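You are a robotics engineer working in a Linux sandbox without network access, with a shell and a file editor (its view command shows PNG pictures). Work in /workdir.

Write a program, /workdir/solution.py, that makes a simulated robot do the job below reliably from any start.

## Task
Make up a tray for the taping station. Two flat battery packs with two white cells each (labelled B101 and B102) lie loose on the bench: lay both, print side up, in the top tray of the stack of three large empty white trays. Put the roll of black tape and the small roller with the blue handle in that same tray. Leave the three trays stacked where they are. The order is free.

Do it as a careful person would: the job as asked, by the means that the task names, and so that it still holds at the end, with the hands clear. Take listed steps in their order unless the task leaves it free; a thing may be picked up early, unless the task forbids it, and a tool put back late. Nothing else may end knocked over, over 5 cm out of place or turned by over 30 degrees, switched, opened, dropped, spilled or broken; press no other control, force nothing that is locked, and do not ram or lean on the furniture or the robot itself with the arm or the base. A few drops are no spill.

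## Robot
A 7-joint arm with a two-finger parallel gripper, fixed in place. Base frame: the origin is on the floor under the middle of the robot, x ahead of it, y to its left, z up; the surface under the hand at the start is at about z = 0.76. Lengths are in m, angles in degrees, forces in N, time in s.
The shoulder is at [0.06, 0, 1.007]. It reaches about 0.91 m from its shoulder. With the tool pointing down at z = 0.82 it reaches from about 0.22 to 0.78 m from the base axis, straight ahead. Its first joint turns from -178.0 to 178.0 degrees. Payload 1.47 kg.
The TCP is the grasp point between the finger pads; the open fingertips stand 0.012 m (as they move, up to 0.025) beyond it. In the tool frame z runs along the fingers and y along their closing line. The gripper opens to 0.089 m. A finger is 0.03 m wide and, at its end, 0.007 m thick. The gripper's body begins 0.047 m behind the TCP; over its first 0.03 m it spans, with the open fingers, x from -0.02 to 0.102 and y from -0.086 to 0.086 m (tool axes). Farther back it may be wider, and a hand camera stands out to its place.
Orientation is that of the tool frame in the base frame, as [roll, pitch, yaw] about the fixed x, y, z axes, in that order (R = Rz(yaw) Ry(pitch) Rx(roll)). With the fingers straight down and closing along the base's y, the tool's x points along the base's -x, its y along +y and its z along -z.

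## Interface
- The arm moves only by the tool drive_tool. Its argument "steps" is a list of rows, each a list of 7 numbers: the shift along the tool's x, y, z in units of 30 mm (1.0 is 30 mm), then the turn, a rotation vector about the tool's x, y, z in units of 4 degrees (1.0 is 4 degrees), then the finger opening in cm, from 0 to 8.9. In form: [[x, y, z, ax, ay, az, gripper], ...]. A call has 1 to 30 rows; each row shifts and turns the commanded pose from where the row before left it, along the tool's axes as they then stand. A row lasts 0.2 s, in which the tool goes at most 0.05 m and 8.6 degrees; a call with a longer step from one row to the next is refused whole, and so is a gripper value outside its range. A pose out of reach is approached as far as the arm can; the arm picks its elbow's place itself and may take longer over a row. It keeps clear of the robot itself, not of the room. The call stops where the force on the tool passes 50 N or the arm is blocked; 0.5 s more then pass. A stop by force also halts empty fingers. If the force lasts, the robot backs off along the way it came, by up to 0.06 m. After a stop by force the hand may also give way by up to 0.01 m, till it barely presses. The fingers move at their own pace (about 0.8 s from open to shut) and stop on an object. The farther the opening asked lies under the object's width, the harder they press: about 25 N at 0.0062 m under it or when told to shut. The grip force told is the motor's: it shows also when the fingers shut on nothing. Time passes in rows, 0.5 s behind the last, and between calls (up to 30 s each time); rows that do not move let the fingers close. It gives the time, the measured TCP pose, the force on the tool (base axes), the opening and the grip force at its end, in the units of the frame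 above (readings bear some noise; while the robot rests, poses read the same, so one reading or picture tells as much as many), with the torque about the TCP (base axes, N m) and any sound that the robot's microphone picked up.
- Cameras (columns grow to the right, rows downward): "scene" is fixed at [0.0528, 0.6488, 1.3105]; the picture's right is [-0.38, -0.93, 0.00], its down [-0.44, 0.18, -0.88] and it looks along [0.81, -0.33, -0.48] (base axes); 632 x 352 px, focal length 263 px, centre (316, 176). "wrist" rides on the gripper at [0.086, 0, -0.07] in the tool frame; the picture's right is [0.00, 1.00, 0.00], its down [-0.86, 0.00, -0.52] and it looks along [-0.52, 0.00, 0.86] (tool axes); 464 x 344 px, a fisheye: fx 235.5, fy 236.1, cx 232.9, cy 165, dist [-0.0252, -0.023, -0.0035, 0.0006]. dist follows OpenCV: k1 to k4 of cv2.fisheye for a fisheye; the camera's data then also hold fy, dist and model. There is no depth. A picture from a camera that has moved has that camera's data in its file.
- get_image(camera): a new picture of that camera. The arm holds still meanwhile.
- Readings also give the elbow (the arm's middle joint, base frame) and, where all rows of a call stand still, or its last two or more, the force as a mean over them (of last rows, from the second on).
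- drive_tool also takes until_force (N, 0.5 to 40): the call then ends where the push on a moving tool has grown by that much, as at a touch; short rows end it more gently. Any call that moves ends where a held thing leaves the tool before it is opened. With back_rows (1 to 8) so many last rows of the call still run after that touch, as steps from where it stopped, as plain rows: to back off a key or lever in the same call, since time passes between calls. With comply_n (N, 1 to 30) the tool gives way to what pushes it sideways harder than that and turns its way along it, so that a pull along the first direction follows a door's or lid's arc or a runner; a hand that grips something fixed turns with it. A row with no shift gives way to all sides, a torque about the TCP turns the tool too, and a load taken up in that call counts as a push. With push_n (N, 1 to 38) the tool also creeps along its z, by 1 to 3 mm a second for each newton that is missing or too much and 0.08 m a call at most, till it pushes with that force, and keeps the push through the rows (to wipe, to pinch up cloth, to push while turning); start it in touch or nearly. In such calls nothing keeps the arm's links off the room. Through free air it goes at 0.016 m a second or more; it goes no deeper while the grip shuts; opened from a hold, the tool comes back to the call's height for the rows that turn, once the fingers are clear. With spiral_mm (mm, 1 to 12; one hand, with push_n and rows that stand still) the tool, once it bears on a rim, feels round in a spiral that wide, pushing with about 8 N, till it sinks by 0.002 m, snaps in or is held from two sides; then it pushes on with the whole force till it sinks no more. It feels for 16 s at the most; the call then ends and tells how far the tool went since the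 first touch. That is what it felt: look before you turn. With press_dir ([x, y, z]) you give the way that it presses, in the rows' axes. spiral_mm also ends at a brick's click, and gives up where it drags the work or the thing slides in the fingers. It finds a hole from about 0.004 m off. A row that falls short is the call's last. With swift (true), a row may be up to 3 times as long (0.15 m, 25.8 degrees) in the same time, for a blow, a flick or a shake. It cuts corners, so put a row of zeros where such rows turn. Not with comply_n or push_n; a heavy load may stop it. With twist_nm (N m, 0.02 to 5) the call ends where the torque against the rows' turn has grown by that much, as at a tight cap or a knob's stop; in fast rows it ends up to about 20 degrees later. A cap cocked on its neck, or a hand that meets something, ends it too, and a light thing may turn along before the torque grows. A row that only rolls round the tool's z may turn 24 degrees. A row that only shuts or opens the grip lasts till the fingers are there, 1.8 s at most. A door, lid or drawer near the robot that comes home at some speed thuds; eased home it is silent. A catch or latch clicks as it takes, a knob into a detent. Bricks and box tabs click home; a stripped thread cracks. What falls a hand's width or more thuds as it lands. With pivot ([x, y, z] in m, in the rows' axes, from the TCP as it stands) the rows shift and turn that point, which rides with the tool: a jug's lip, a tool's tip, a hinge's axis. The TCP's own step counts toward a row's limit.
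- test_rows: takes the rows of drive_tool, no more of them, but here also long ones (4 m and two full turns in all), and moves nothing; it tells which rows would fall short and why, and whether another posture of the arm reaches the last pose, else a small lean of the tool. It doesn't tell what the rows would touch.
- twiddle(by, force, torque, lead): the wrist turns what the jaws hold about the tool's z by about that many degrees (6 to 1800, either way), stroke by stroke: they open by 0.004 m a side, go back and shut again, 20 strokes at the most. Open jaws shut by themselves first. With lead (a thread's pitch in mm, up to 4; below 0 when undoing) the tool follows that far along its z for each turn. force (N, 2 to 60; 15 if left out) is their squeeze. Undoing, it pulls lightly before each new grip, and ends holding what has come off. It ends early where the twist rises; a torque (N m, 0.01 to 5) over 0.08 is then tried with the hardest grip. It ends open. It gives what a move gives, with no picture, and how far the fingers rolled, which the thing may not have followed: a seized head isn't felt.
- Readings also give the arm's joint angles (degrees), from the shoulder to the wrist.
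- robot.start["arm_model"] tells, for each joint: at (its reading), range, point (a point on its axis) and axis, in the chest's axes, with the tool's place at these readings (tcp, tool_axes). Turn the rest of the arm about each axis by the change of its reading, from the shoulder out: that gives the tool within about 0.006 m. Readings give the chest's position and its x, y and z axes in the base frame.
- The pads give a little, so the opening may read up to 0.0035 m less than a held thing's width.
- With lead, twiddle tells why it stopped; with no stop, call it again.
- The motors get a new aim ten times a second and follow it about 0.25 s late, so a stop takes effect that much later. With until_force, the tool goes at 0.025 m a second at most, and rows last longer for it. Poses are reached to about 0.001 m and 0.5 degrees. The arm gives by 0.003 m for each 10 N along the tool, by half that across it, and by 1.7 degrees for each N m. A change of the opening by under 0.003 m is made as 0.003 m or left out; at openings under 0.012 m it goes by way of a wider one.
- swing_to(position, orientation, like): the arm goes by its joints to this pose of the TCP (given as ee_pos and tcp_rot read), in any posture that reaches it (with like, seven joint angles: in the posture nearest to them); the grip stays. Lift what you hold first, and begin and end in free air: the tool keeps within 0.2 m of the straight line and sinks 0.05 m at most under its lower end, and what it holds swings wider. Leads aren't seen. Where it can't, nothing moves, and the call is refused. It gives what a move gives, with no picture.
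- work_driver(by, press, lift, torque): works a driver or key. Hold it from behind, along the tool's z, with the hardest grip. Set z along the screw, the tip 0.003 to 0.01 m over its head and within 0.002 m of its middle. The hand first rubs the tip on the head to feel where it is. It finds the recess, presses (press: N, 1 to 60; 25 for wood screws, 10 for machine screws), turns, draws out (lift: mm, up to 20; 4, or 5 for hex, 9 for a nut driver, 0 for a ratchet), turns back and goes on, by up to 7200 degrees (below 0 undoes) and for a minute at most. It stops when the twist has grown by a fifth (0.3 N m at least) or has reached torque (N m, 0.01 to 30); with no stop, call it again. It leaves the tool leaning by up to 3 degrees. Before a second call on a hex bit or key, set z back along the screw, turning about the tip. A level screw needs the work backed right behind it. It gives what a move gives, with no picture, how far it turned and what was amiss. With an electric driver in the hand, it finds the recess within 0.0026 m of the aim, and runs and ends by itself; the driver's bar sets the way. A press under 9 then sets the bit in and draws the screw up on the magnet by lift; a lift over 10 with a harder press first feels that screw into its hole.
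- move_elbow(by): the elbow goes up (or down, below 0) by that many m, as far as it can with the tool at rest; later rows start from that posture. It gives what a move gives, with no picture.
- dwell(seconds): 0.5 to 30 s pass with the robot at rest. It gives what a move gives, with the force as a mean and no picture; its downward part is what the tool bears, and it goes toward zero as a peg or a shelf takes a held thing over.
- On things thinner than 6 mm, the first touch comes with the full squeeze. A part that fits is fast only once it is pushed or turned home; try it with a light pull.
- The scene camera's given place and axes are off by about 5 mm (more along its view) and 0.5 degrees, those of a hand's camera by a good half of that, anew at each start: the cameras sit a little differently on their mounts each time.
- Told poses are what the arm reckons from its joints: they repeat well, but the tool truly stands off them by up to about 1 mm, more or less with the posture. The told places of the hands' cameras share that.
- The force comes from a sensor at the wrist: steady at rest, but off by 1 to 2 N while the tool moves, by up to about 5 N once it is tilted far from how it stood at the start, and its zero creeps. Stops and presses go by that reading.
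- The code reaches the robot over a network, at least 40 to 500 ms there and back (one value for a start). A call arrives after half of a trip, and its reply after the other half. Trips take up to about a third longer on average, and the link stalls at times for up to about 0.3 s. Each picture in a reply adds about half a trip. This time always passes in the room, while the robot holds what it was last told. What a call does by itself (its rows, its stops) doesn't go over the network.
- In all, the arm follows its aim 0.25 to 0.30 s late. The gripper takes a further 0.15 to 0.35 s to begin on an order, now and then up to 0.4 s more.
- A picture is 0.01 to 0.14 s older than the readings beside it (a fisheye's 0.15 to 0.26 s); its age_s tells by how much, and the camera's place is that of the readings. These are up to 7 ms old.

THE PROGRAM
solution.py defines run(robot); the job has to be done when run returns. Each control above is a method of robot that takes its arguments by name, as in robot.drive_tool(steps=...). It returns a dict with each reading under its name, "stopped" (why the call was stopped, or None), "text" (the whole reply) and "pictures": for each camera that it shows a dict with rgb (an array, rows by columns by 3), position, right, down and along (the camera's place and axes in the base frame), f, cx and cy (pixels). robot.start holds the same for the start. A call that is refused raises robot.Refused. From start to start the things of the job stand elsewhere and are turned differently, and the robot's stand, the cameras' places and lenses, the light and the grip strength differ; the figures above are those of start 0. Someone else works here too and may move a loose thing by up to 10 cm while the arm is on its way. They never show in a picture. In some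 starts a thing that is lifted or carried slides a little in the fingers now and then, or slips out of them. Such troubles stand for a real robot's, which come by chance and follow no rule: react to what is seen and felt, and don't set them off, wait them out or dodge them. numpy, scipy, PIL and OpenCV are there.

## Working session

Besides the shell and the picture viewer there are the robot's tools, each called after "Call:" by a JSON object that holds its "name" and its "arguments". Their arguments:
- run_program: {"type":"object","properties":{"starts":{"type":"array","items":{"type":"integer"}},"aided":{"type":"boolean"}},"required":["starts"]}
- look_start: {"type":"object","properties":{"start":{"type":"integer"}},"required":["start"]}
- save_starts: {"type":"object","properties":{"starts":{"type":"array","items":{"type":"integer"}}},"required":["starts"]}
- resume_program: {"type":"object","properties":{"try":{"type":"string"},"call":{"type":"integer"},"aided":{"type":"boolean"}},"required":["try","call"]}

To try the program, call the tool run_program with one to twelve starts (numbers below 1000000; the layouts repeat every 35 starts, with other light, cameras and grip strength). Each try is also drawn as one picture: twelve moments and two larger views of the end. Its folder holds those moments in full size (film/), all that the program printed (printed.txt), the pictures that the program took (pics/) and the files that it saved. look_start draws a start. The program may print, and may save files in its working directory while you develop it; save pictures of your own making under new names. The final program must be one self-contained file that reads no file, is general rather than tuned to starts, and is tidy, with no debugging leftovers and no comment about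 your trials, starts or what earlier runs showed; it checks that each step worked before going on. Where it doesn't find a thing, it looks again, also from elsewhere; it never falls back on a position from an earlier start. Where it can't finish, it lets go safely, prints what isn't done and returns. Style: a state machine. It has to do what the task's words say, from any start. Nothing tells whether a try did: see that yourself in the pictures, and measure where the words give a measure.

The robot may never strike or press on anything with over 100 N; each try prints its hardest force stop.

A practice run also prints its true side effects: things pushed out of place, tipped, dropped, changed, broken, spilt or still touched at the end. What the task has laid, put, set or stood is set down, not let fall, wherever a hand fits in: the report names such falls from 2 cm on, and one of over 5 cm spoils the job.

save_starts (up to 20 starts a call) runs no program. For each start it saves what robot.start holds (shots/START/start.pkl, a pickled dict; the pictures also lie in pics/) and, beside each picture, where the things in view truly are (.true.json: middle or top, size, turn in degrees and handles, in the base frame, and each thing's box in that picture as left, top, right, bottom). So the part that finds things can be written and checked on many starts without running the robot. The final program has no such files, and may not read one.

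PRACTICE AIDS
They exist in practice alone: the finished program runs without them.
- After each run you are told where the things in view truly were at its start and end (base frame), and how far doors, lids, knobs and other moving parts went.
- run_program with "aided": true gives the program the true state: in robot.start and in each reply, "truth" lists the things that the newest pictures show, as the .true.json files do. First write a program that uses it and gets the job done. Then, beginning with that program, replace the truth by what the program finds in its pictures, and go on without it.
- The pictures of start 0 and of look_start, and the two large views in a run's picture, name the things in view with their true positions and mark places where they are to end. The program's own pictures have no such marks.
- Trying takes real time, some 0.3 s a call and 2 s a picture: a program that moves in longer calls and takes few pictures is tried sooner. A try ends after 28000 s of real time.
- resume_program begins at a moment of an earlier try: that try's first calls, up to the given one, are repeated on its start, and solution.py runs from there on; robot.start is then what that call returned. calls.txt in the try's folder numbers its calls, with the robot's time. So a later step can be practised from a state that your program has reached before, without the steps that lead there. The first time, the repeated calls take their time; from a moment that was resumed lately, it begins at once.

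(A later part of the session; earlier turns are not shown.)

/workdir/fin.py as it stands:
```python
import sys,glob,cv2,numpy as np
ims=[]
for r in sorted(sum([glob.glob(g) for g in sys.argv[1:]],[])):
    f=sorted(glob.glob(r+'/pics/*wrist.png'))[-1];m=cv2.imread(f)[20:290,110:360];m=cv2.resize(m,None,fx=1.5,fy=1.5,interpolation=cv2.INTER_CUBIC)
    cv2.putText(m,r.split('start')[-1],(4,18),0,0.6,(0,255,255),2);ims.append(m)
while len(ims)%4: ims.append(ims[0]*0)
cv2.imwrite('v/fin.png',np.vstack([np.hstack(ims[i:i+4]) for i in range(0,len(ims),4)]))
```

View /workdir/v/fin.png

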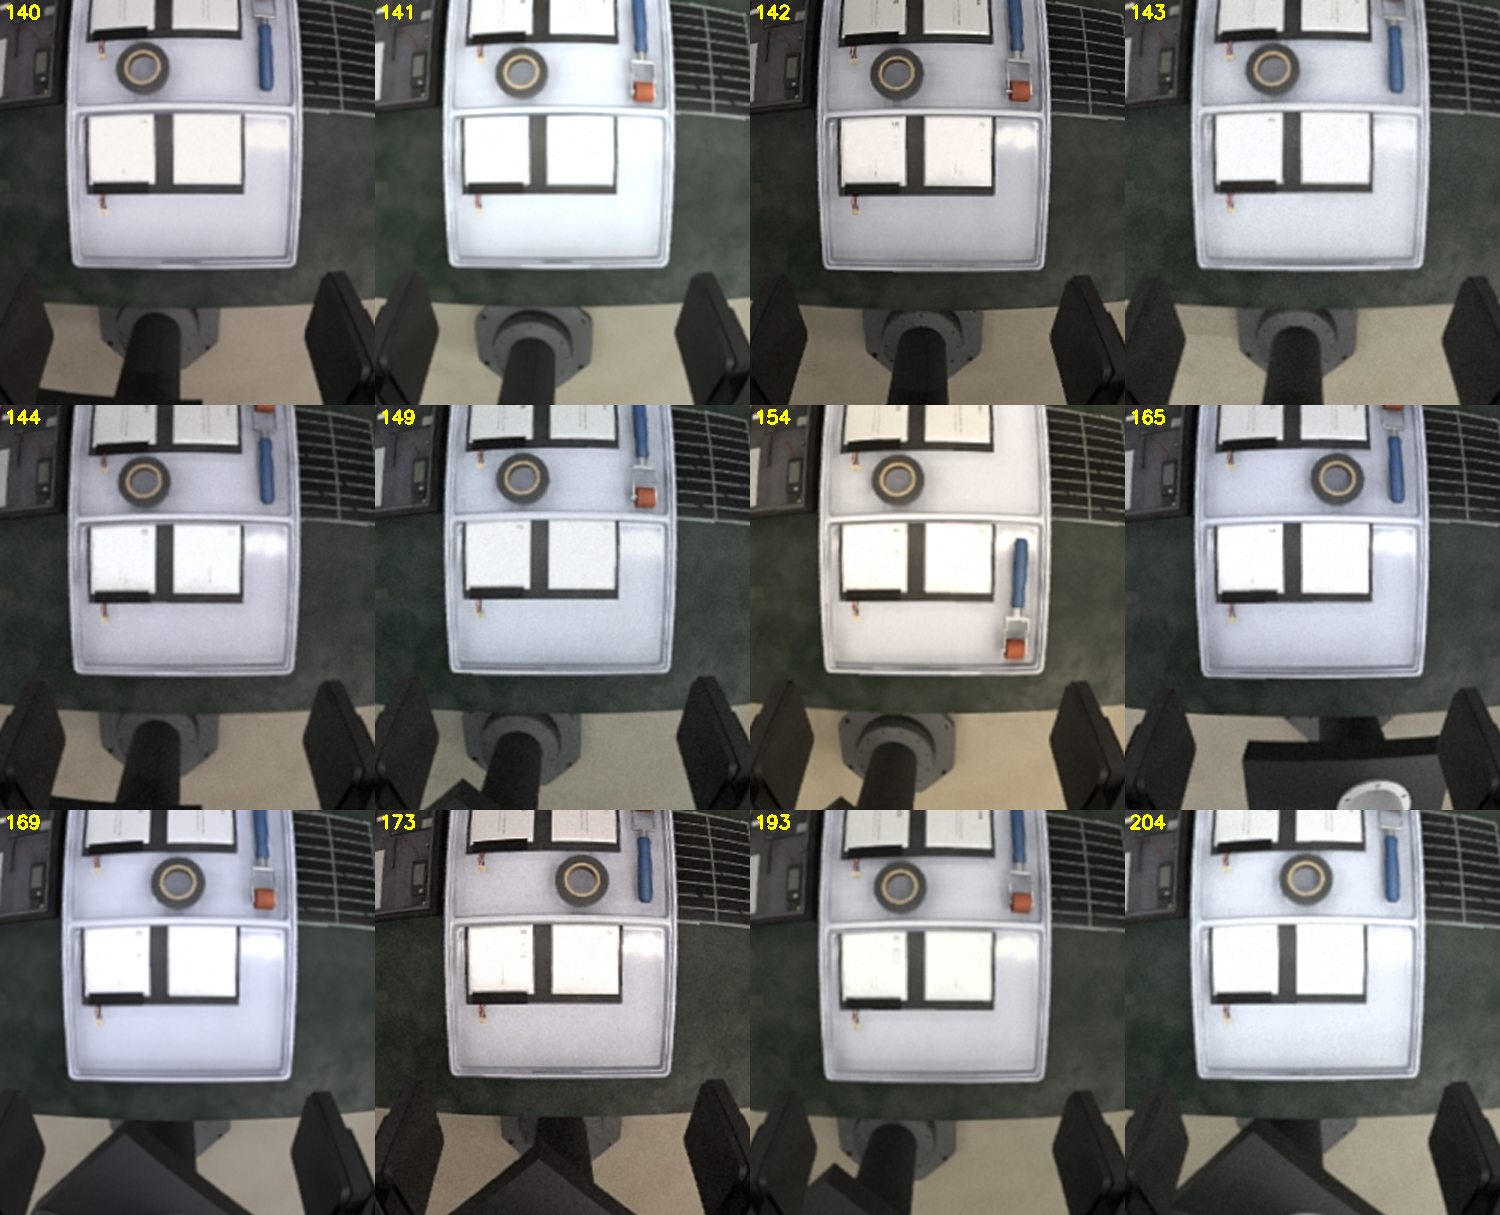

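Call:
{"name": "run_program", "arguments": {"starts": [134,145,146,151,157,162,163,167,170,172,174,239]}}

```text
start 134: the program ran to its end; ended at 504 s after 272 calls; force stops 0; side effects: none; picture: runs/047_start134/film.png
truly, at the start (base frame, m): plain battery pack middle [0.049, 0.627, 0.763], turned 143.0 degrees; large tray middle [0.431, 0.368, 0.794], turned -45.0 degrees; plain battery pack middle [0.54, 0.092, 0.763], turned 51.0 degrees; insulating tape middle [0.128, 0.397, 0.769], turned -65.0 degrees; tape roller middle [0.739, 0.045, 0.769], turned 147.0 degrees; laid tape strip middle [0.542, 0.157, 0.766], turned 51.0 degrees; lead of pack b one zero one middle [0.538, 0.189, 0.762], turned to -0.9 degrees (shut 0.0, open 90.0); roller wheel middle [0.684, 0.08, 0.772], turned to -0.0 degrees (shut 0.0, open 360.0); tape strip middle [0.619, 0.207, 0.761], turned -43.0 degrees; tape strip middle [0.568, 0.255, 0.761], turned -43.0 degrees; tape strip middle [0.632, 0.22, 0.761], turned -43.0 degrees; tape strip middle [0.581, 0.268, 0.761], turned -43.0 degrees; tape strip middle [0.644, 0.233, 0.761], turned -43.0 degrees; tape strip middle [0.593, 0.281, 0.761], turned -43.0 degrees; tape strip middle [0.657, 0.246, 0.761], turned -43.0 degrees; tape strip middle [0.605, 0.294, 0.761], turned -43.0 degrees
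truly, at the end (base frame, m): plain battery pack middle [0.378, 0.348, 0.792], turned 135.0 degrees; large tray middle [0.431, 0.368, 0.794], turned -45.0 degrees; plain battery pack middle [0.511, 0.479, 0.792], turned 135.0 degrees; insulating tape middle [0.461, 0.402, 0.798], turned -97.0 degrees; tape roller middle [0.566, 0.361, 0.798], turned 45.0 degrees; laid tape strip middle [0.313, 0.356, 0.795], turned 135.0 degrees; lead of pack b one zero two middle [0.281, 0.356, 0.791], turned to -0.1 degrees (shut 0.0, open 90.0); large battery tray middle [0.431, 0.368, 0.781], turned -45.0 degrees; large battery tray middle [0.431, 0.368, 0.768], turned -45.0 degrees; lead of pack b one zero one middle [0.414, 0.487, 0.791], turned to -1.2 degrees (shut 0.0, open 90.0); laid tape strip middle [0.446, 0.488, 0.795], turned 135.0 degrees; tape strip middle [0.568, 0.255, 0.761], turned -43.0 degrees; roller wheel middle [0.612, 0.407, 0.802], turned to 21.3 degrees (shut 0.0, open 360.0); tape strip middle [0.581, 0.268, 0.761], turned -43.0 degrees; tape strip middle [0.593, 0.281, 0.761], turned -43.0 degrees; tape strip middle [0.605, 0.294, 0.761], turned -43.0 degrees
truly, parts that move: lead of pack b one zero one turns from 0 (shut) to 90 (open) degrees: -0.9 at the start, -2.6 to -0.9 on the way, -1.2 at the end; roller wheel turns from 0 (shut) to 360 (open) degrees: -0 at the start, -0 to 25.6 on the way, 21.3 at the end; right margin of the tape sheet turns from 0 (shut) to 90 (open) degrees: -0 at the start, -0 to -0 on the way, -0 at the end; probe clamp lever turns from -3 (shut) to 80 (open) degrees: 80 at the start, 80 to 80 on the way, 80 at the end; lead of pack b one zero two turns from 0 (shut) to 90 (open) degrees: -0.9 at the start, -3.2 to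 2.4 on the way, -0.1 at the end; lead of pack b one zero seven turns from 0 (shut) to 90 (open) degrees: -0.4 at the start, -0.4 to -0.4 on the way, -0.4 at the end; left margin of the part-used tape sheet turns from 0 (shut) to 90 (open) degrees: -0 at the start, -0 to -0 on the way, -0 at the end
PICK_UP: the fingers did not get the roller
BRING_OVER: the pack has slid in the fingers
The tray is made up.

start 145: the program ran to its end; ended at 393 s after 187 calls; force stops 0; side effects: none; picture: runs/047_start145/film.png
truly, at the start (base frame, m): plain battery pack middle [0.548, 0.378, 0.763], turned 42.0 degrees; large tray middle [0.665, -0.045, 0.794], turned -90.0 degrees; plain battery pack middle [0.494, -0.46, 0.763], turned 27.0 degrees; insulating tape middle [0.478, 0.223, 0.769], turned -86.0 degrees; tape roller middle [0.484, -0.259, 0.769], turned -42.0 degrees; large battery tray middle [0.665, -0.045, 0.781], turned -90.0 degrees; large battery tray middle [0.665, -0.045, 0.768], turned -90.0 degrees
truly, at the end (base frame, m): plain battery pack middle [0.608, -0.02, 0.792], turned 90.0 degrees; large tray middle [0.665, -0.045, 0.794], turned -90.0 degrees; plain battery pack middle [0.795, -0.023, 0.792], turned 90.0 degrees; insulating tape middle [0.707, -0.001, 0.798], turned -114.0 degrees; tape roller middle [0.754, -0.144, 0.798], turned 0.0 degrees; laid tape strip middle [0.568, 0.032, 0.795], turned 90.0 degrees; lead of pack b one zero two middle [0.545, 0.054, 0.791], turned to -1.2 degrees (shut 0.0, open 90.0); large battery tray middle [0.665, -0.045, 0.781], turned -90.0 degrees; large battery tray middle [0.665, -0.045, 0.768], turned -90.0 degrees; lead of pack b one zero one middle [0.733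, 0.051, 0.791], turned to -1.2 degrees (shut 0.0, open 90.0); laid tape strip middle [0.756, 0.029, 0.795], turned 90.0 degrees; tape strip middle [0.682, -0.222, 0.761], turned -89.0 degrees; roller wheel middle [0.819, -0.145, 0.802], turned to -0.8 degrees (shut 0.0, open 360.0); tape strip middle [0.7, -0.221, 0.761], turned -89.0 degrees; tape strip middle [0.718, -0.221, 0.761], turned -89.0 degrees; tape strip middle [0.736, -0.22, 0.761], turned -89.0 degrees
truly, parts that move: roller wheel turns from 0 (shut) to 360 (open) degrees: 0 at the start, -1.2 to 0.3 on the way, -0.8 at the end; lead of pack b one zero one turns from 0 (shut) to 90 (open) degrees: -0.9 at the start, -2.7 to -0.9 on the way, -1.2 at the end; left margin of the tape sheet turns from 0 (shut) to 90 (open) degrees: -0 at the start, -0 to -0 on the way, -0 at the end; right margin of the tape sheet turns from 0 (shut) to 90 (open) degrees: -0 at the start, -0 to -0 on the way, -0 at the end; probe clamp lever turns from -3 (shut) to 80 (open) degrees: 80 at the start, 80 to 80 on the way, 80 at the end; tester mode dial turns from 0 (shut) to 90 (open) degrees: 0 at the start, 0 to 0 on the way, 0 at the end; ioniser rotor turns from 0 (shut) to 360 (open) degrees: 0 at the start, 0 to 0 on the way, 0 at the end; lead of pack b one zero two turns from 0 (shut) to 90 (open) degrees: -0.9 at the start, -2.9 to -0.9 on the way, -1.2 at the end
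The tray is made up.

start 146: the program ran to its end; ended at 457 s after 241 calls; force stops 0; side effects: none; picture: runs/047_start146/film.png
truly, at the start (base frame, m): plain battery pack middle [0.567, 0.414, 0.763], turned -148.0 degrees; large tray middle [0.715, -0.045, 0.794], turned -90.0 degrees; plain battery pack middle [0.546, -0.307, 0.763], turned -169.0 degrees; insulating tape middle [0.532, 0.241, 0.769], turned 11.0 degrees; tape roller middle [0.666, -0.456, 0.769], turned 161.0 degrees; laid tape strip middle [0.502, -0.355, 0.766], turned -169.0 degrees; lead of pack b one zero one middle [0.484, -0.382, 0.762], turned to -0.9 degrees (shut 0.0, open 90.0); roller wheel middle [0.604, -0.435, 0.772], turned to -0.0 degrees (shut 0.0, open 360.0); tape strip middle [0.734, -0.292, 0.761], turned -89.0 degrees; tape strip middle [0.732, -0.222, 0.761], turned -89.0 degrees; tape strip middle [0.752, -0.292, 0.761], turned -89.0 degrees; tape strip middle [0.75, -0.221, 0.761], turned -89.0 degrees; tape strip middle [0.77, -0.291, 0.761], turned -89.0 degrees; tape strip middle [0.768, -0.221, 0.761], turned -89.0 degrees; tape strip middle [0.788, -0.291, 0.761], turned -89.0 degrees; tape strip middle [0.786, -0.22, 0.761], turned -89.0 degrees
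truly, at the end (base frame, m): plain battery pack middle [0.663, -0.02, 0.792], turned 90.0 degrees; large tray middle [0.715, -0.045, 0.794], turned -90.0 degrees; plain battery pack middle [0.849, -0.022, 0.792], turned 90.0 degrees; insulating tape middle [0.76, -0.002, 0.798], turned -12.0 degrees; tape roller middle [0.803, -0.146, 0.798], turned -179.0 degrees; laid tape strip middle [0.623, 0.032, 0.795], turned 90.0 degrees; lead of pack b one zero two middle [0.6, 0.054, 0.791], turned to -1.2 degrees (shut 0.0, open 90.0); large battery tray middle [0.715, -0.045, 0.781], turned -90.0 degrees; roller wheel middle [0.738, -0.146, 0.802], turned to 4.5 degrees (shut 0.0, open 360.0); large battery tray middle [0.715, -0.045, 0.768], turned -90.0 degrees; lead of pack b one zero one middle [0.787, 0.053, 0.791], turned to -1.2 degrees (shut 0.0, open 90.0); laid tape strip middle [0.81, 0.03, 0.795], turned 90.0 degrees; tape strip middle [0.732, -0.222, 0.761], turned -89.0 degrees; tape strip middle [0.75, -0.221, 0.761], turned -89.0 degrees; tape strip middle [0.768, -0.221, 0.761], turned -89.0 degrees; tape strip middle [0.786, -0.22, 0.761], turned -89.0 degrees
truly, parts that move: lead of pack b one zero one turns from 0 (shut) to 90 (open) degrees: -0.9 at the start, -2.8 to -0.9 on the way, -1.2 at the end; roller wheel turns from 0 (shut) to 360 (open) degrees: -0 at the start, -0 to 4.5 on the way, 4.5 at the end; right margin of the tape sheet turns from 0 (shut) to 90 (open) degrees: -0 at the start, -0 to -0 on the way, -0 at the end; probe clamp lever turns from -3 (shut) to 80 (open) degrees: 80 at the start, 80 to 80 on the way, 80 at the end; left margin of the tape sheet turns from 0 (shut) to 90 (open) degrees: -0 at the start, -0 to -0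 on the way, -0 at the end; ioniser rotor turns from 0 (shut) to 360 (open) degrees: 0 at the start, 0 to 0 on the way, 0 at the end; tester power switch turns from 0 (shut) to 90 (open) degrees: 0 at the start, 0 to 0 on the way, 0 at the end; lead of pack b one zero two turns from 0 (shut) to 90 (open) degrees: -0.9 at the start, -2.6 to -0.9 on the way, -1.2 at the end
SET_DOWN: it slipped out of the fingers
The tray is made up.

start 151: the program ran to its end; ended at 407 s after 215 calls; force stops 0; side effects: none; picture: runs/047_start151/film.png
truly, at the start (base frame, m): plain battery pack middle [0.511, 0.314, 0.763], turned 90.0 degrees; large tray middle [0.665, -0.145, 0.794], turned -90.0 degrees; plain battery pack middle [0.495, -0.675, 0.763], turned -155.0 degrees; insulating tape middle [0.596, 0.07, 0.769], turned -19.0 degrees; tape roller middle [0.565, -0.462, 0.769], turned 94.0 degrees; large battery tray middle [0.665, -0.145, 0.781], turned -90.0 degrees; large battery tray middle [0.665, -0.145, 0.768], turned -90.0 degrees; roller wheel middle [0.561, -0.397, 0.772], turned to -0.0 degrees (shut 0.0, open 360.0); tape strip middle [0.684, -0.392, 0.761], turned -89.0 degrees
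truly, at the end (base frame, m): plain battery pack middle [0.613, -0.122, 0.792], turned 90.0 degrees; large tray middle [0.665, -0.145, 0.794], turned -90.0 degrees; plain battery pack middle [0.8, -0.12, 0.792], turned 90.0 degrees; insulating tape middle [0.712, -0.098, 0.798], turned -26.0 degrees; tape roller middle [0.758, -0.243, 0.798], turned -180.0 degrees; laid tape strip middle [0.574, -0.07, 0.795], turned 90.0 degrees; large battery tray middle [0.665, -0.145, 0.781], turned -90.0 degrees; roller wheel middle [0.693, -0.243, 0.802], turned to 0.5 degrees (shut 0.0, open 360.0); large battery tray middle [0.665, -0.145, 0.768], turned -90.0 degrees; lead of pack b one zero one middle [0.738, -0.045, 0.791], turned to -1.2 degrees (shut 0.0, open 90.0); laid tape strip middle [0.761, -0.068, 0.795], turned 90.0 degrees; tape strip middle [0.682, -0.322, 0.761], turned -89.0 degrees; tape strip middle [0.7, -0.321, 0.761], turned -89.0 degrees; tape strip middle [0.718, -0.321, 0.761], turned -89.0 degrees; tape strip middle [0.736, -0.32, 0.761], turned -89.0 degrees; tape strip middle [0.754, -0.32, 0.761], turned -89.0 degrees
truly, parts that move: roller wheel turns from 0 (shut) to 360 (open) degrees: -0 at the start, -0 to 1.6 on the way, 0.5 at the end; lead of pack b one zero one turns from 0 (shut) to 90 (open) degrees: -0.9 at the start, -2.4 to -0.9 on the way, -1.2 at the end; right margin of the tape sheet turns from 0 (shut) to 90 (open) degrees: -0 at the start, -0 to -0 on the way, -0 at the end; probe clamp lever turns from -3 (shut) to 80 (open) degrees: 80 at the start, 80 to 80 on the way, 80 at the end; ioniser switch turns from 0 (shut) to 90 (open) degrees: 0 at the start, 0 to 0 on the way, 0 at the end; emergency stop knob slides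 from 0 (shut) to 8 (open) mm: 0 at the start, 0 to 0 on the way, 0 at the end; ioniser rotor turns from 0 (shut) to 360 (open) degrees: 0 at the start, 0 to 0 on the way, 0 at the end; lead of pack b one zero two turns from 0 (shut) to 90 (open) degrees: -0.9 at the start, -3.2 to -0.3 on the way, -0.3 at the end
The tray is made up.

start 157: the program ran to its end; ended at 422 s after 218 calls; force stops 0; side effects: none; picture: runs/047_start157/film.png
truly, at the start (base frame, m): plain battery pack middle [0.525, 0.359, 0.763], turned 36.0 degrees; large tray middle [0.715, -0.045, 0.794], turned -90.0 degrees; plain battery pack middle [0.577, -0.63, 0.763], turned -24.0 degrees; insulating tape middle [0.616, 0.201, 0.769], turned 163.0 degrees; tape roller middle [0.571, -0.367, 0.769], turned -23.0 degrees; large battery tray middle [0.715, -0.045, 0.781], turned -90.0 degrees; large battery tray middle [0.715, -0.045, 0.768], turned -90.0 degrees; tape strip middle [0.732, -0.222, 0.761], turned -89.0 degrees; tape strip middle [0.75, -0.221, 0.761], turned -89.0 degrees; tape strip middle [0.734, -0.292, 0.761], turned -89.0 degrees
truly, at the end (base frame, m): plain battery pack middle [0.663, -0.023, 0.792], turned 90.0 degrees; large tray middle [0.715, -0.045, 0.794], turned -90.0 degrees; plain battery pack middle [0.846, -0.023, 0.792], turned 90.0 degrees; insulating tape middle [0.759, -0.002, 0.798], turned 143.0 degrees; tape roller middle [0.806, -0.145, 0.798], turned 0.0 degrees; laid tape strip middle [0.623, 0.029, 0.795], turned 90.0 degrees; large battery tray middle [0.715, -0.045, 0.781], turned -90.0 degrees; large battery tray middle [0.715, -0.045, 0.768], turned -90.0 degrees; lead of pack b one zero one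 middle [0.783, 0.052, 0.791], turned to -1.2 degrees (shut 0.0, open 90.0); laid tape strip middle [0.807, 0.03, 0.795], turned 90.0 degrees; tape strip middle [0.732, -0.222, 0.761], turned -89.0 degrees; roller wheel middle [0.871, -0.145, 0.802], turned to -1.2 degrees (shut 0.0, open 360.0); tape strip middle [0.75, -0.221, 0.761], turned -89.0 degrees; tape strip middle [0.768, -0.221, 0.761], turned -89.0 degrees; tape strip middle [0.786, -0.22, 0.761], turned -89.0 degrees; tape strip middle [0.804, -0.22, 0.761], turned -89.0 degrees
truly, parts that move: roller wheel turns from 0 (shut) to 360 (open) degrees: -0 at the start, -1.2 to 0.2 on the way, -1.2 at the end; lead of pack b one zero one turns from 0 (shut) to 90 (open) degrees: -0.9 at the start, -2.6 to -0.9 on the way, -1.2 at the end; right margin of the tape sheet turns from 0 (shut) to 90 (open) degrees: -0 at the start, -0 to -0 on the way, -0 at the end; left margin of the tape sheet turns from 0 (shut) to 90 (open) degrees: -0 at the start, -0 to -0 on the way, -0 at the end; probe clamp lever turns from -3 (shut) to 80 (open) degrees: 80 at the start, 80 to 80 on the way, 80 at the end; tester start button slides from 0 (shut) to 4 (open) mm: -0 at the start, -0 to -0 on the way, -0 at the end; tester power switch turns from 0 (shut) to 90 (open) degrees: 0 at the start, 0 to 0 on the way, 0 at the end; emergency stop knob slides from 0 (shut) to 8 (open) mm: 0 at the start, 0 to 0 on the way, 0 at the end
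The tray is made up.

start 162: the program ran to its end; ended at 562 s after 263 calls; force stops 0; side effects: none; picture: runs/047_start162/film.png
truly, at the start (base frame, m): plain battery pack middle [0.616, 0.424, 0.763], turned -160.0 degrees; large tray middle [0.765, -0.045, 0.794], turned -90.0 degrees; plain battery pack middle [0.677, -0.478, 0.763], turned -91.0 degrees; insulating tape middle [0.686, 0.213, 0.769], turned 36.0 degrees; tape roller middle [0.546, -0.358, 0.769], turned -62.0 degrees; roller wheel middle [0.577, -0.415, 0.772], turned to -0.0 degrees (shut 0.0, open 360.0)
truly, at the end (base frame, m): plain battery pack middle [0.713, -0.019, 0.792], turned 90.0 degrees; large tray middle [0.765, -0.045, 0.794], turned -90.0 degrees; plain battery pack middle [0.9, -0.02, 0.792], turned 90.0 degrees; insulating tape middle [0.81, 0.002, 0.798], turned 17.0 degrees; tape roller middle [0.854, -0.143, 0.798], turned 0.0 degrees; laid tape strip middle [0.674, 0.033, 0.795], turned 90.0 degrees; lead of pack b one zero two middle [0.65, 0.055, 0.791], turned to -1.2 degrees (shut 0.0, open 90.0); large battery tray middle [0.765, -0.045, 0.781], turned -90.0 degrees; large battery tray middle [0.765, -0.045, 0.768], turned -90.0 degrees; lead of pack b one zero one middle [0.838, 0.054, 0.791], turned to -1.2 degrees (shut 0.0, open 90.0); laid tape strip middle [0.861, 0.032, 0.795], turned 90.0 degrees; tape strip middle [0.782, -0.222, 0.761], turned -89.0 degrees; roller wheel middle [0.919, -0.143, 0.802], turned to -1.3 degrees (shut 0.0, open 360.0); tape strip middle [0.8, -0.221, 0.761], turned -89.0 degrees; tape strip middle [0.818, -0.221, 0.761], turned -89.0 degrees; tape strip middle [0.836, -0.22, 0.761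], turned -89.0 degrees
truly, parts that move: roller wheel turns from 0 (shut) to 360 (open) degrees: -0 at the start, -1.3 to 2.5 on the way, -1.3 at the end; lead of pack b one zero one turns from 0 (shut) to 90 (open) degrees: -0.9 at the start, -2.6 to -0.7 on the way, -1.2 at the end; right margin of the tape sheet turns from 0 (shut) to 90 (open) degrees: -0 at the start, -0 to -0 on the way, -0 at the end; left margin of the tape sheet turns from 0 (shut) to 90 (open) degrees: -0 at the start, -0 to -0 on the way, -0 at the end; probe clamp lever turns from -3 (shut) to 80 (open) degrees: 80 at the start, 80 to 80 on the way, 80 at the end; tester start button slides from 0 (shut) to 4 (open) mm: -0 at the start, -0 to -0 on the way, -0 at the end; emergency stop knob slides from 0 (shut) to 8 (open) mm: 0 at the start, 0 to 0 on the way, 0 at the end; ioniser rotor turns from 0 (shut) to 360 (open) degrees: 0 at the start, 0 to 0 on the way, 0 at the end
The tray is made up.

start 163: the program ran to its end; ended at 431 s after 226 calls; force stops 0; side effects: none; picture: runs/047_start163/film.png
truly, at the start (base frame, m): plain battery pack middle [0.61, 0.353, 0.763], turned -23.0 degrees; large tray middle [0.765, -0.095, 0.794], turned -90.0 degrees; plain battery pack middle [0.568, -0.542, 0.763], turned 130.0 degrees; insulating tape middle [0.661, 0.141, 0.769], turned -29.0 degrees; tape roller middle [0.671, -0.346, 0.769], turned 110.0 degrees
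truly, at the end (base frame, m): plain battery pack middle [0.712, -0.075, 0.792], turned 90.0 degrees; large tray middle [0.765, -0.095, 0.794], turned -90.0 degrees; plain battery pack middle [0.898, -0.074, 0.792], turned 90.0 degrees; insulating tape middle [0.812, -0.057, 0.798], turned -43.0 degrees; tape roller middle [0.856, -0.199, 0.798], turned -180.0 degrees; laid tape strip middle [0.673, -0.023, 0.795], turned 90.0 degrees; lead of pack b one zero two middle [0.65, -0.001, 0.791], turned to -0.3 degrees (shut 0.0, open 90.0); large battery tray middle [0.765, -0.095, 0.781], turned -90.0 degrees; roller wheel middle [0.791, -0.199, 0.802], turned to -0.0 degrees (shut 0.0, open 360.0); large battery tray middle [0.765, -0.095, 0.768], turned -90.0 degrees; lead of pack b one zero one middle [0.836, 0.0, 0.791], turned to -1.2 degrees (shut 0.0, open 90.0); laid tape strip middle [0.859, -0.022, 0.795], turned 90.0 degrees; tape strip middle [0.782, -0.272, 0.761], turned -89.0 degrees; tape strip middle [0.8, -0.271, 0.761], turned -89.0 degrees; tape strip middle [0.818, -0.271, 0.761], turned -89.0 degrees; tape strip middle [0.836, -0.27, 0.761], turned -89.0 degrees
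truly, parts that move: roller wheel turns from 0 (shut) to 360 (open) degrees: -0 at the start, -0.1 to 0.2 on the way, -0 at the end; right margin of the tape sheet turns from 0 (shut) to 90 (open) degrees: -0 at the start, -0 to -0 on the way, -0 at the end; left margin of the tape sheet turns from 0 (shut) to 90 (open) degrees: -0 at the start, -0 to -0 on the way, -0 at the end; lead of pack b one zero one turns from 0 (shut) to 90 (open) degrees: -0.9 at the start, -1.5 to -0.9 on the way, -1.2 at the end; probe clamp lever turns from -3 (shut) to 80 (open) degrees: 80 at the start, 80 to 80 on the way, 80 at the end; lead of pack b one zero two turns from 0 (shut) to 90 (open) degrees: -0.9 at the start, -3.1 to -0.3 on the way, -0.3 at the end; lead of pack b one zero seven turns from 0 (shut) to 90 (open) degrees: -0.4 at the start, -0.4 to -0.4 on the way, -0.4 at the end; left margin of the part-used tape sheet turns from 0 (shut) to 90 (open) degrees: -0 at the start, -0 to -0 on the way, -0 at the end
The tray is made up.

start 167: the program ran to its end; ended at 474 s after 233 calls; force stops 0; side effects: none; picture: runs/047_start167/film.png
truly, at the start (base frame, m): plain battery pack middle [0.581, 0.348, 0.763], turned 129.0 degrees; large tray middle [0.715, -0.095, 0.794], turned -90.0 degrees; plain battery pack middle [0.628, -0.535, 0.763], turned -82.0 degrees; insulating tape middle [0.494, 0.134, 0.769], turned -114.0 degrees; tape roller middle [0.629, -0.327, 0.769], turned 91.0 degrees; roller wheel middle [0.628, -0.262, 0.772], turned to -0.0 degrees (shut 0.0, open 360.0); tape strip middle [0.734, -0.342, 0.761], turned -89.0 degrees; tape strip middle [0.732, -0.272, 0.761], turned -89.0 degrees; tape strip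 middle [0.752, -0.342, 0.761], turned -89.0 degrees; tape strip middle [0.75, -0.271, 0.761], turned -89.0 degrees; tape strip middle [0.77, -0.341, 0.761], turned -89.0 degrees
truly, at the end (base frame, m): plain battery pack middle [0.663, -0.072, 0.792], turned 90.0 degrees; large tray middle [0.715, -0.095, 0.794], turned -90.0 degrees; plain battery pack middle [0.85, -0.072, 0.792], turned 90.0 degrees; insulating tape middle [0.761, -0.053, 0.798], turned -134.0 degrees; tape roller middle [0.806, -0.194, 0.798], turned -180.0 degrees; laid tape strip middle [0.623, -0.02, 0.795], turned 90.0 degrees; large battery tray middle [0.715, -0.095, 0.781], turned -90.0 degrees; roller wheel middle [0.741, -0.194, 0.801], turned to -0.1 degrees (shut 0.0, open 360.0); large battery tray middle [0.715, -0.095, 0.768], turned -90.0 degrees; lead of pack b one zero one middle [0.787, 0.002, 0.791], turned to -1.2 degrees (shut 0.0, open 90.0); laid tape strip middle [0.811, -0.02, 0.795], turned 90.0 degrees; tape strip middle [0.732, -0.272, 0.761], turned -89.0 degrees; tape strip middle [0.75, -0.271, 0.761], turned -89.0 degrees; tape strip middle [0.768, -0.271, 0.761], turned -89.0 degrees; tape strip middle [0.786, -0.27, 0.761], turned -89.0 degrees; tape strip middle [0.804, -0.27, 0.761], turned -89.0 degrees
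truly, parts that move: roller wheel turns from 0 (shut) to 360 (open) degrees: -0 at the start, -0.7 to 0.1 on the way, -0.1 at the end; lead of pack b one zero one turns from 0 (shut) to 90 (open) degrees: -0.9 at the start, -2.9 to -0.8 on the way, -1.2 at the end; right margin of the tape sheet turns from 0 (shut) to 90 (open) degrees: -0 at the start, -0 to -0 on the way, -0 at the end; probe clamp lever turns from -3 (shut) to 80 (open) degrees: 80 at the start, 80 to 80 on the way, 80 at the end; tester start button slides from 0 (shut) to 4 (open) mm: -0 at the start, -0 to -0 on the way, -0 at the end; left margin of the tape sheet turns from 0 (shut) to 90 (open) degrees: -0 at the start, -0 to -0 on the way, -0 at the end; emergency stop knob slides from 0 (shut) to 8 (open) mm: 0 at the start, 0 to 0 on the way, 0 at the end; ioniser rotor turns from 0 (shut) to 360 (open) degrees: 0 at the start, 0 to 0 on the way, 0 at the end
PICK_UP: the fingers did not get the roll of tape
The tray is made up.

start 170: the program ran to its end; ended at 476 s after 216 calls; force stops 0; side effects: none; picture: runs/047_start170/film.png
truly, at the start (base frame, m): plain battery pack middle [0.499, 0.229, 0.763], turned 102.0 degrees; large tray middle [0.715, -0.045, 0.794], turned -90.0 degrees; plain battery pack middle [0.57, -0.388, 0.763], turned -85.0 degrees; insulating tape middle [0.644, 0.239, 0.769], turned 82.0 degrees; tape roller middle [0.656, -0.417, 0.769], turned 89.0 degrees; roller wheel middle [0.657, -0.352, 0.772], turned to 0.0 degrees (shut 0.0, open 360.0); laid tape strip middle [0.614, -0.436, 0.766], turned -85.0 degrees; tape strip middle [0.732, -0.222, 0.761], turned -89.0 degrees; tape strip middle [0.734, -0.292, 0.761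], turned -89.0 degrees; tape strip middle [0.75, -0.221, 0.761], turned -89.0 degrees; large battery tray middle [0.715, -0.045, 0.781], turned -90.0 degrees; tape strip middle [0.752, -0.292, 0.761], turned -89.0 degrees; large battery tray middle [0.715, -0.045, 0.768], turned -90.0 degrees; tape strip middle [0.768, -0.221, 0.761], turned -89.0 degrees; tape strip middle [0.77, -0.291, 0.761], turned -89.0 degrees; tape strip middle [0.786, -0.22, 0.761], turned -89.0 degrees
truly, at the end (base frame, m): plain battery pack middle [0.659, -0.023, 0.792], turned 90.0 degrees; large tray middle [0.715, -0.045, 0.794], turned -90.0 degrees; plain battery pack middle [0.848, -0.022, 0.792], turned 90.0 degrees; insulating tape middle [0.759, -0.001, 0.798], turned 59.0 degrees; tape roller middle [0.807, -0.144, 0.798], turned -179.0 degrees; laid tape strip middle [0.62, 0.029, 0.795], turned 90.0 degrees; lead of pack b one zero two middle [0.597, 0.052, 0.791], turned to -1.1 degrees (shut 0.0, open 90.0); large battery tray middle [0.715, -0.045, 0.781], turned -90.0 degrees; roller wheel middle [0.742, -0.145, 0.802], turned to 2.4 degrees (shut 0.0, open 360.0); large battery tray middle [0.715, -0.045, 0.768], turned -90.0 degrees; lead of pack b one zero one middle [0.785, 0.053, 0.791], turned to -1.2 degrees (shut 0.0, open 90.0); laid tape strip middle [0.808, 0.03, 0.795], turned 90.0 degrees; tape strip middle [0.732, -0.222, 0.761], turned -89.0 degrees; tape strip middle [0.75, -0.221, 0.761], turned -89.0 degrees; tape strip middle [0.768, -0.221, 0.761], turned -89.0 degrees; tape strip middle [0.786, -0.22, 0.761], turned -89.0 degrees
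truly, parts that move: roller wheel turns from 0 (shut) to 360 (open) degrees: 0 at the start, 0 to 2.4 on the way, 2.4 at the end; lead of pack b one zero two turns from 0 (shut) to 90 (open) degrees: -0.9 at the start, -2.7 to -0.9 on the way, -1.1 at the end; lead of pack b one zero one turns from 0 (shut) to 90 (open) degrees: -1.1 at the start, -2.8 to -0.9 on the way, -1.2 at the end; right margin of the tape sheet turns from 0 (shut) to 90 (open) degrees: -0 at the start, -0 to -0 on the way, -0 at the end; probe clamp lever turns from -3 (shut) to 80 (open) degrees: 80 at the start, 80 to 80 on the way, 80 at the end; left margin of the tape sheet turns from 0 (shut) to 90 (open) degrees: -0 at the start, -0 to -0 on the way, -0 at the end; emergency stop knob slides from 0 (shut) to 8 (open) mm: 0 at the start, 0 to 0 on the way, 0 at the end; ioniser rotor turns from 0 (shut) to 360 (open) degrees: 0 at the start, 0 to 0 on the way, 0 at the end
The tray is made up.

start 172: the program ran to its end; ended at 655 s after 288 calls; force stops 0; side effects: none; picture: runs/047_start172/film.png
truly, at the start (base frame, m): plain battery pack middle [0.56, 0.363, 0.763], turned 153.0 degrees; large tray middle [0.715, -0.095, 0.794], turned -90.0 degrees; plain battery pack middle [0.611, -0.582, 0.763], turned -172.0 degrees; insulating tape middle [0.555, 0.149, 0.769], turned 124.0 degrees; tape roller middle [0.526, -0.375, 0.769], turned -129.0 degrees; roller wheel middle [0.485, -0.426, 0.772], turned to -0.0 degrees (shut 0.0, open 360.0)
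truly, at the end (base frame, m): plain battery pack middle [0.66, -0.071, 0.792], turned 90.0 degrees; large tray middle [0.715, -0.095, 0.794], turned -90.0 degrees; plain battery pack middle [0.846, -0.074, 0.792], turned 90.0 degrees; insulating tape middle [0.757, -0.055, 0.798], turned 108.0 degrees; tape roller middle [0.804, -0.196, 0.798], turned 180.0 degrees; laid tape strip middle [0.62, -0.019, 0.795], turned 90.0 degrees; lead of pack b one zero two middle [0.597, 0.004, 0.791], turned to -1.2 degrees (shut 0.0, open 90.0); large battery tray middle [0.715, -0.095, 0.781], turned -90.0 degrees; roller wheel middle [0.739, -0.196, 0.802], turned to -151.8 degrees (shut 0.0, open 360.0); large battery tray middle [0.715, -0.095, 0.768], turned -90.0 degrees; lead of pack b one zero one middle [0.783, 0.0, 0.791], turned to -1.2 degrees (shut 0.0, open 90.0); laid tape strip middle [0.806, -0.022, 0.795], turned 90.0 degrees; tape strip middle [0.732, -0.272, 0.761], turned -89.0 degrees; tape strip middle [0.75, -0.271, 0.761], turned -89.0 degrees; tape strip middle [0.768, -0.271, 0.761], turned -89.0 degrees; tape strip middle [0.786, -0.27, 0.761], turned -89.0 degrees
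truly, parts that move: roller wheel turns from 0 (shut) to 360 (open) degrees: -0 at the start, -152.8 to -0 on the way, -151.8 at the end; lead of pack b one zero one turns from 0 (shut) to 90 (open) degrees: -0.9 at the start, -3 to 2.4 on the way, -1.2 at the end; right margin of the tape sheet turns from 0 (shut) to 90 (open) degrees: -0 at the start, -0 to -0 on the way, -0 at the end; left margin of the tape sheet turns from 0 (shut) to 90 (open) degrees: -0 at the start, -0 to -0 on the way, -0 at the end; probe clamp lever turns from -3 (shut) to 80 (open) degrees: 80 at the start, 80 to 80 on the way, 80 at the end; lead of pack b one zero two turns from 0 (shut) to 90 (open) degrees: -0.9 at the start, -3.1 to -0.9 on the way, -1.2 at the end; lead of pack b one zero seven turns from 0 (shut) to 90 (open) degrees: -0.4 at the start, -0.4 to -0.4 on the way, -0.4 at the end; left margin of the part-used tape sheet turns from 0 (shut) to 90 (open) degrees: -0 at the start, -0 to -0 on the way, -0 at the end
PICK_UP: the fingers did not get the roller
BRING_OVER: it slipped out of the fingers
SET_DOWN: it slipped out of the fingers
The tray is made up.

start 174: the program ran to its end; ended at 470 s after 237 calls; force stops 0; side effects: none; picture: runs/047_start174/film.png
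truly, at the start (base frame, m): plain battery pack middle [0.627, 0.343, 0.763], turned -39.0 degrees; large tray middle [0.765, -0.095, 0.794], turned -90.0 degrees; plain battery pack middle [0.586, -0.531, 0.763], turned 52.0 degrees; insulating tape middle [0.528, 0.17, 0.769], turned -71.0 degrees; tape roller middle [0.675, -0.286, 0.769], turned -9.0 degrees; laid tape strip middle [0.692, 0.341, 0.766], turned -39.0 degrees; large battery tray middle [0.765, -0.095, 0.781], turned -90.0 degrees
truly, at the end (base frame, m): plain battery pack middle [0.713, -0.071, 0.792], turned 90.0 degrees; large tray middle [0.765, -0.095, 0.794], turned -90.0 degrees; plain battery pack middle [0.898, -0.071, 0.792], turned 90.0 degrees; insulating tape middle [0.811, -0.05, 0.798], turned -94.0 degrees; tape roller middle [0.852, -0.195, 0.798], turned 0.0 degrees; laid tape strip middle [0.673, -0.019, 0.795], turned 90.0 degrees; lead of pack b one zero two middle [0.65, 0.003, 0.791], turned to -1.2 degrees (shut 0.0, open 90.0); large battery tray middle [0.765, -0.095, 0.781], turned -90.0 degrees; large battery tray middle [0.765, -0.095, 0.768], turned -90.0 degrees; lead of pack b one zero one middle [0.836, 0.003, 0.791], turned to -1.2 degrees (shut 0.0, open 90.0); laid tape strip middle [0.859, -0.019, 0.795], turned 90.0 degrees; tape strip middle [0.782, -0.272, 0.761], turned -89.0 degrees; roller wheel middle [0.917, -0.195, 0.801], turned to 2.3 degrees (shut 0.0, open 360.0); tape strip middle [0.8, -0.271, 0.761], turned -89.0 degrees; tape strip middle [0.818, -0.271, 0.761], turned -89.0 degrees; tape strip middle [0.836, -0.27, 0.761], turned -89.0 degrees
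truly, parts that move: roller wheel turns from 0 (shut) to 360 (open) degrees: -0 at the start, -0.9 to 2.3 on the way, 2.3 at the end; lead of pack b one zero one turns from 0 (shut) to 90 (open) degrees: -0.9 at the start, -3 to -0.9 on the way, -1.2 at the end; left margin of the tape sheet turns from 0 (shut) to 90 (open) degrees: -0 at the start, -0 to -0 on the way, -0 at the end; right margin of the tape sheet turns from 0 (shut) to 90 (open) degrees: -0 at the start, -0 to -0 on the way, -0 at the end; probe clamp lever turns from -3 (shut) to 80 (open) degrees: 80 at the start, 80 to 80 on the way, 80 at the end; lead of pack b one zero two turns from 0 (shut) to 90 (open) degrees: -0.9 at the start, -3 to -0.8 on the way, -1.2 at the end; lead of pack b one zero seven turns from 0 (shut) to 90 (open) degrees: -0.4 at the start, -0.4 to -0.4 on the way, -0.4 at the end; left margin of the part-used tape sheet turns from 0 (shut) to 90 (open) degrees: -0 at the start, -0 to -0 on the way, -0 at the end
The tray is made up.

start 239: the program ran to its end; ended at 386 s after 200 calls; force stops 0; side effects: none; picture: runs/047_start239/film.png
truly, at the start (base frame, m): plain battery pack middle [0.049, 0.627, 0.763], turned 143.0 degrees; large tray middle [0.431, 0.368, 0.794], turned -45.0 degrees; plain battery pack middle [0.54, 0.092, 0.763], turned 51.0 degrees; insulating tape middle [0.128, 0.397, 0.769], turned -65.0 degrees; tape roller middle [0.739, 0.045, 0.769], turned 147.0 degrees; laid tape strip middle [-0.016, 0.626, 0.766], turned 143.0 degrees; lead of pack b one zero two middle [-0.048, 0.621, 0.762], turned to -0.9 degrees (shut 0.0, open 90.0); large battery tray middle [0.431, 0.368, 0.781], turned -45.0 degrees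; large battery tray middle [0.431, 0.368, 0.768], turned -45.0 degrees; carrier pad middle [0.292, 0.686, 0.771], turned -45.0 degrees; laptop base middle [0.292, 0.686, 0.788], turned -45.0 degrees
truly, at the end (base frame, m): plain battery pack middle [0.376, 0.349, 0.792], turned 135.0 degrees; large tray middle [0.431, 0.368, 0.794], turned -45.0 degrees; plain battery pack middle [0.509, 0.479, 0.792], turned 135.0 degrees; insulating tape middle [0.459, 0.404, 0.798], turned -100.0 degrees; tape roller middle [0.565, 0.362, 0.798], turned -135.0 degrees; laid tape strip middle [0.312, 0.358, 0.795], turned 135.0 degrees; lead of pack b one zero two middle [0.28, 0.357, 0.791], turned to -1.1 degrees (shut 0.0, open 90.0); large battery tray middle [0.431, 0.368, 0.781], turned -45.0 degrees; roller wheel middle [0.519, 0.316, 0.802], turned to 2.2 degrees (shut 0.0, open 360.0); large battery tray middle [0.431, 0.368, 0.768], turned -45.0 degrees; lead of pack b one zero one middle [0.412, 0.487, 0.791], turned to -1.1 degrees (shut 0.0, open 90.0); laid tape strip middle [0.444, 0.488, 0.795], turned 135.0 degrees; tape strip middle [0.568, 0.255, 0.761], turned -43.0 degrees; tape strip middle [0.581, 0.268, 0.761], turned -43.0 degrees; tape strip middle [0.593, 0.281, 0.761], turned -43.0 degrees; tape strip middle [0.605, 0.294, 0.761], turned -43.0 degrees
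truly, parts that move: lead of pack b one zero two turns from 0 (shut) to 90 (open) degrees: -0.9 at the start, -2.7 to -0.9 on the way, -1.1 at the end; roller wheel turns from 0 (shut) to 360 (open) degrees: -0 at the start, -0.4 to 2.2 on the way, 2.2 at the end; lead of pack b one zero one turns from 0 (shut) to 90 (open) degrees: -0.9 at the start, -2.6 to -0.9 on the way, -1.1 at the end; probe clamp lever turns from -3 (shut) to 80 (open) degrees: 80 at the start, 80 to 80 on the way, 80 at the end; right margin of the tape sheet turns from 0 (shut) to 90 (open) degrees: -0 at the start, -0 to -0 on the way, -0 at the end; ioniser rotor turns from 0 (shut) to 360 (open) degrees: 0 at the start, 0 to 0 on the way, 0 at the end; lead of pack b one zero seven turns from 0 (shut) to 90 (open) degrees: -0.4 at the start, -0.4 to -0.4 on the way, -0.4 at the end; left margin of the part-used tape sheet turns from 0 (shut) to 90 (open) degrees: -0 at the start, -0 to -0 on the way, -0 at the end
The tray is made up.
```

```bash
cd /workdir && sed -i 's/\[20:290,110:360\]/[0:250,110:360]/' fin.py && python3 fin.py 'runs/047_*'; cmp solution.py runs/047_start239/solution.py && cmp solution.py sol_v3.bak && echo same; awk 'length>120' solution.py | wc -l; grep -n "open(\|truth\|pickle\|imwrite\|import \|print(" solution.py; grep -n "#" solution.py; grep -n -i "trial\|earlier\|debug\|start [0-9]" solution.py; python3 -m pyflakes solution.py 2>&1 | head; for d in runs/04[67]_*; do grep -v "made up" $d/printed.txt | sed "s|^|${d#runs/} |"; done; echo; grep -l "slipped" runs/04[67]_*/printed.txt | wc -l; cat runs/04[67]_*/printed.txt | sed 's/.*: //' | sort | uniq -c
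```

```text
same
0
10:from collections import Counter
11:from copy import copy
12:from dataclasses import dataclass, replace
13:from enum import Enum, auto
14:from itertools import cycle, product
16:import cv2
17:import numpy as np
18:from scipy import ndimage
19:from scipy.optimize import least_squares, minimize
20:from scipy.spatial.transform import Rotation
508:def footprint(kind, thing):
767:    def is_open(u):
773:    return np.array([abs(u) > TRAY.half[0] + PACK.half[0] + 0.05 and is_open(u) for u in LANES])
1022:                print(f"{state.name}: {setback}")
1029:        print(f"Not done: {'; '.join(faults)}." if faults else "The tray is made up.")
1059:        return min(pocket.distance(footprint(kind, thing)).max() for pocket in self.pockets()) < SEAT_SLACK
1062:        return self.tray.distance(footprint(kind, thing)).min() < -0.004
39:# ---------------------------------------------------------------- geometry
103:# ---------------------------------------------------------------- the arm
385:# ---------------------------------------------------------------- the things and how they look
531:# ---------------------------------------------------------------- seeing
719:# ---------------------------------------------------------------- planning
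901:            # A leaning face tends to ride up on the pack: lean least to pull and most to push away.
951:# ---------------------------------------------------------------- the job
1031:    # ---- what is known
1098:    # ---- looking and getting about
1162:    # ---- states: getting to know the place
1290:    # ---- states: the tape and the roller
1428:    # ---- states: the packs
1572:    # ---- states: trouble and the end
python3.13: No module named pyflakes
046_start140 PICK_UP: the fingers did not get the roller
046_start140 SET_DOWN: it slipped out of the fingers
046_start140 SET_DOWN: it slipped out of the fingers
046_start144 BRING_OVER: it slipped out of the fingers
046_start144 PICK_UP: the fingers did not get the roll of tape
046_start144 SET_DOWN: it slipped out of the fingers
046_start144 BRING_OVER: it slipped out of the fingers
046_start144 LAY_DOWN: it slipped out of the fingers
046_start154 PICK_UP: the fingers came down on something
046_start165 BRING_OVER: it slipped out of the fingers
046_start169 PICK_UP: the fingers did not get the roll of tape
046_start173 BRING_OVER: it slipped out of the fingers
046_start193 PICK_UP: the fingers did not get the roller
046_start204 PICK_UP: the fingers came down on something
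046_start204 TAKE_AT_EDGE: the battery pack is no longer where it was seen
047_start134 PICK_UP: the fingers did not get the roller
047_start134 BRING_OVER: the pack has slid in the fingers
047_start146 SET_DOWN: it slipped out of the fingers
047_start167 PICK_UP: the fingers did not get the roll of tape
047_start172 PICK_UP: the fingers did not get the roller
047_start172 BRING_OVER: it slipped out of the fingers
047_start172 SET_DOWN: it slipped out of the fingers

6
     24 The tray is made up.
     11 it slipped out of the fingers
      1 the battery pack is no longer where it was seen
      2 the fingers came down on something
      3 the fingers did not get the roll of tape
      4 the fingers did not get the roller
      1 the pack has slid in the fingers
```

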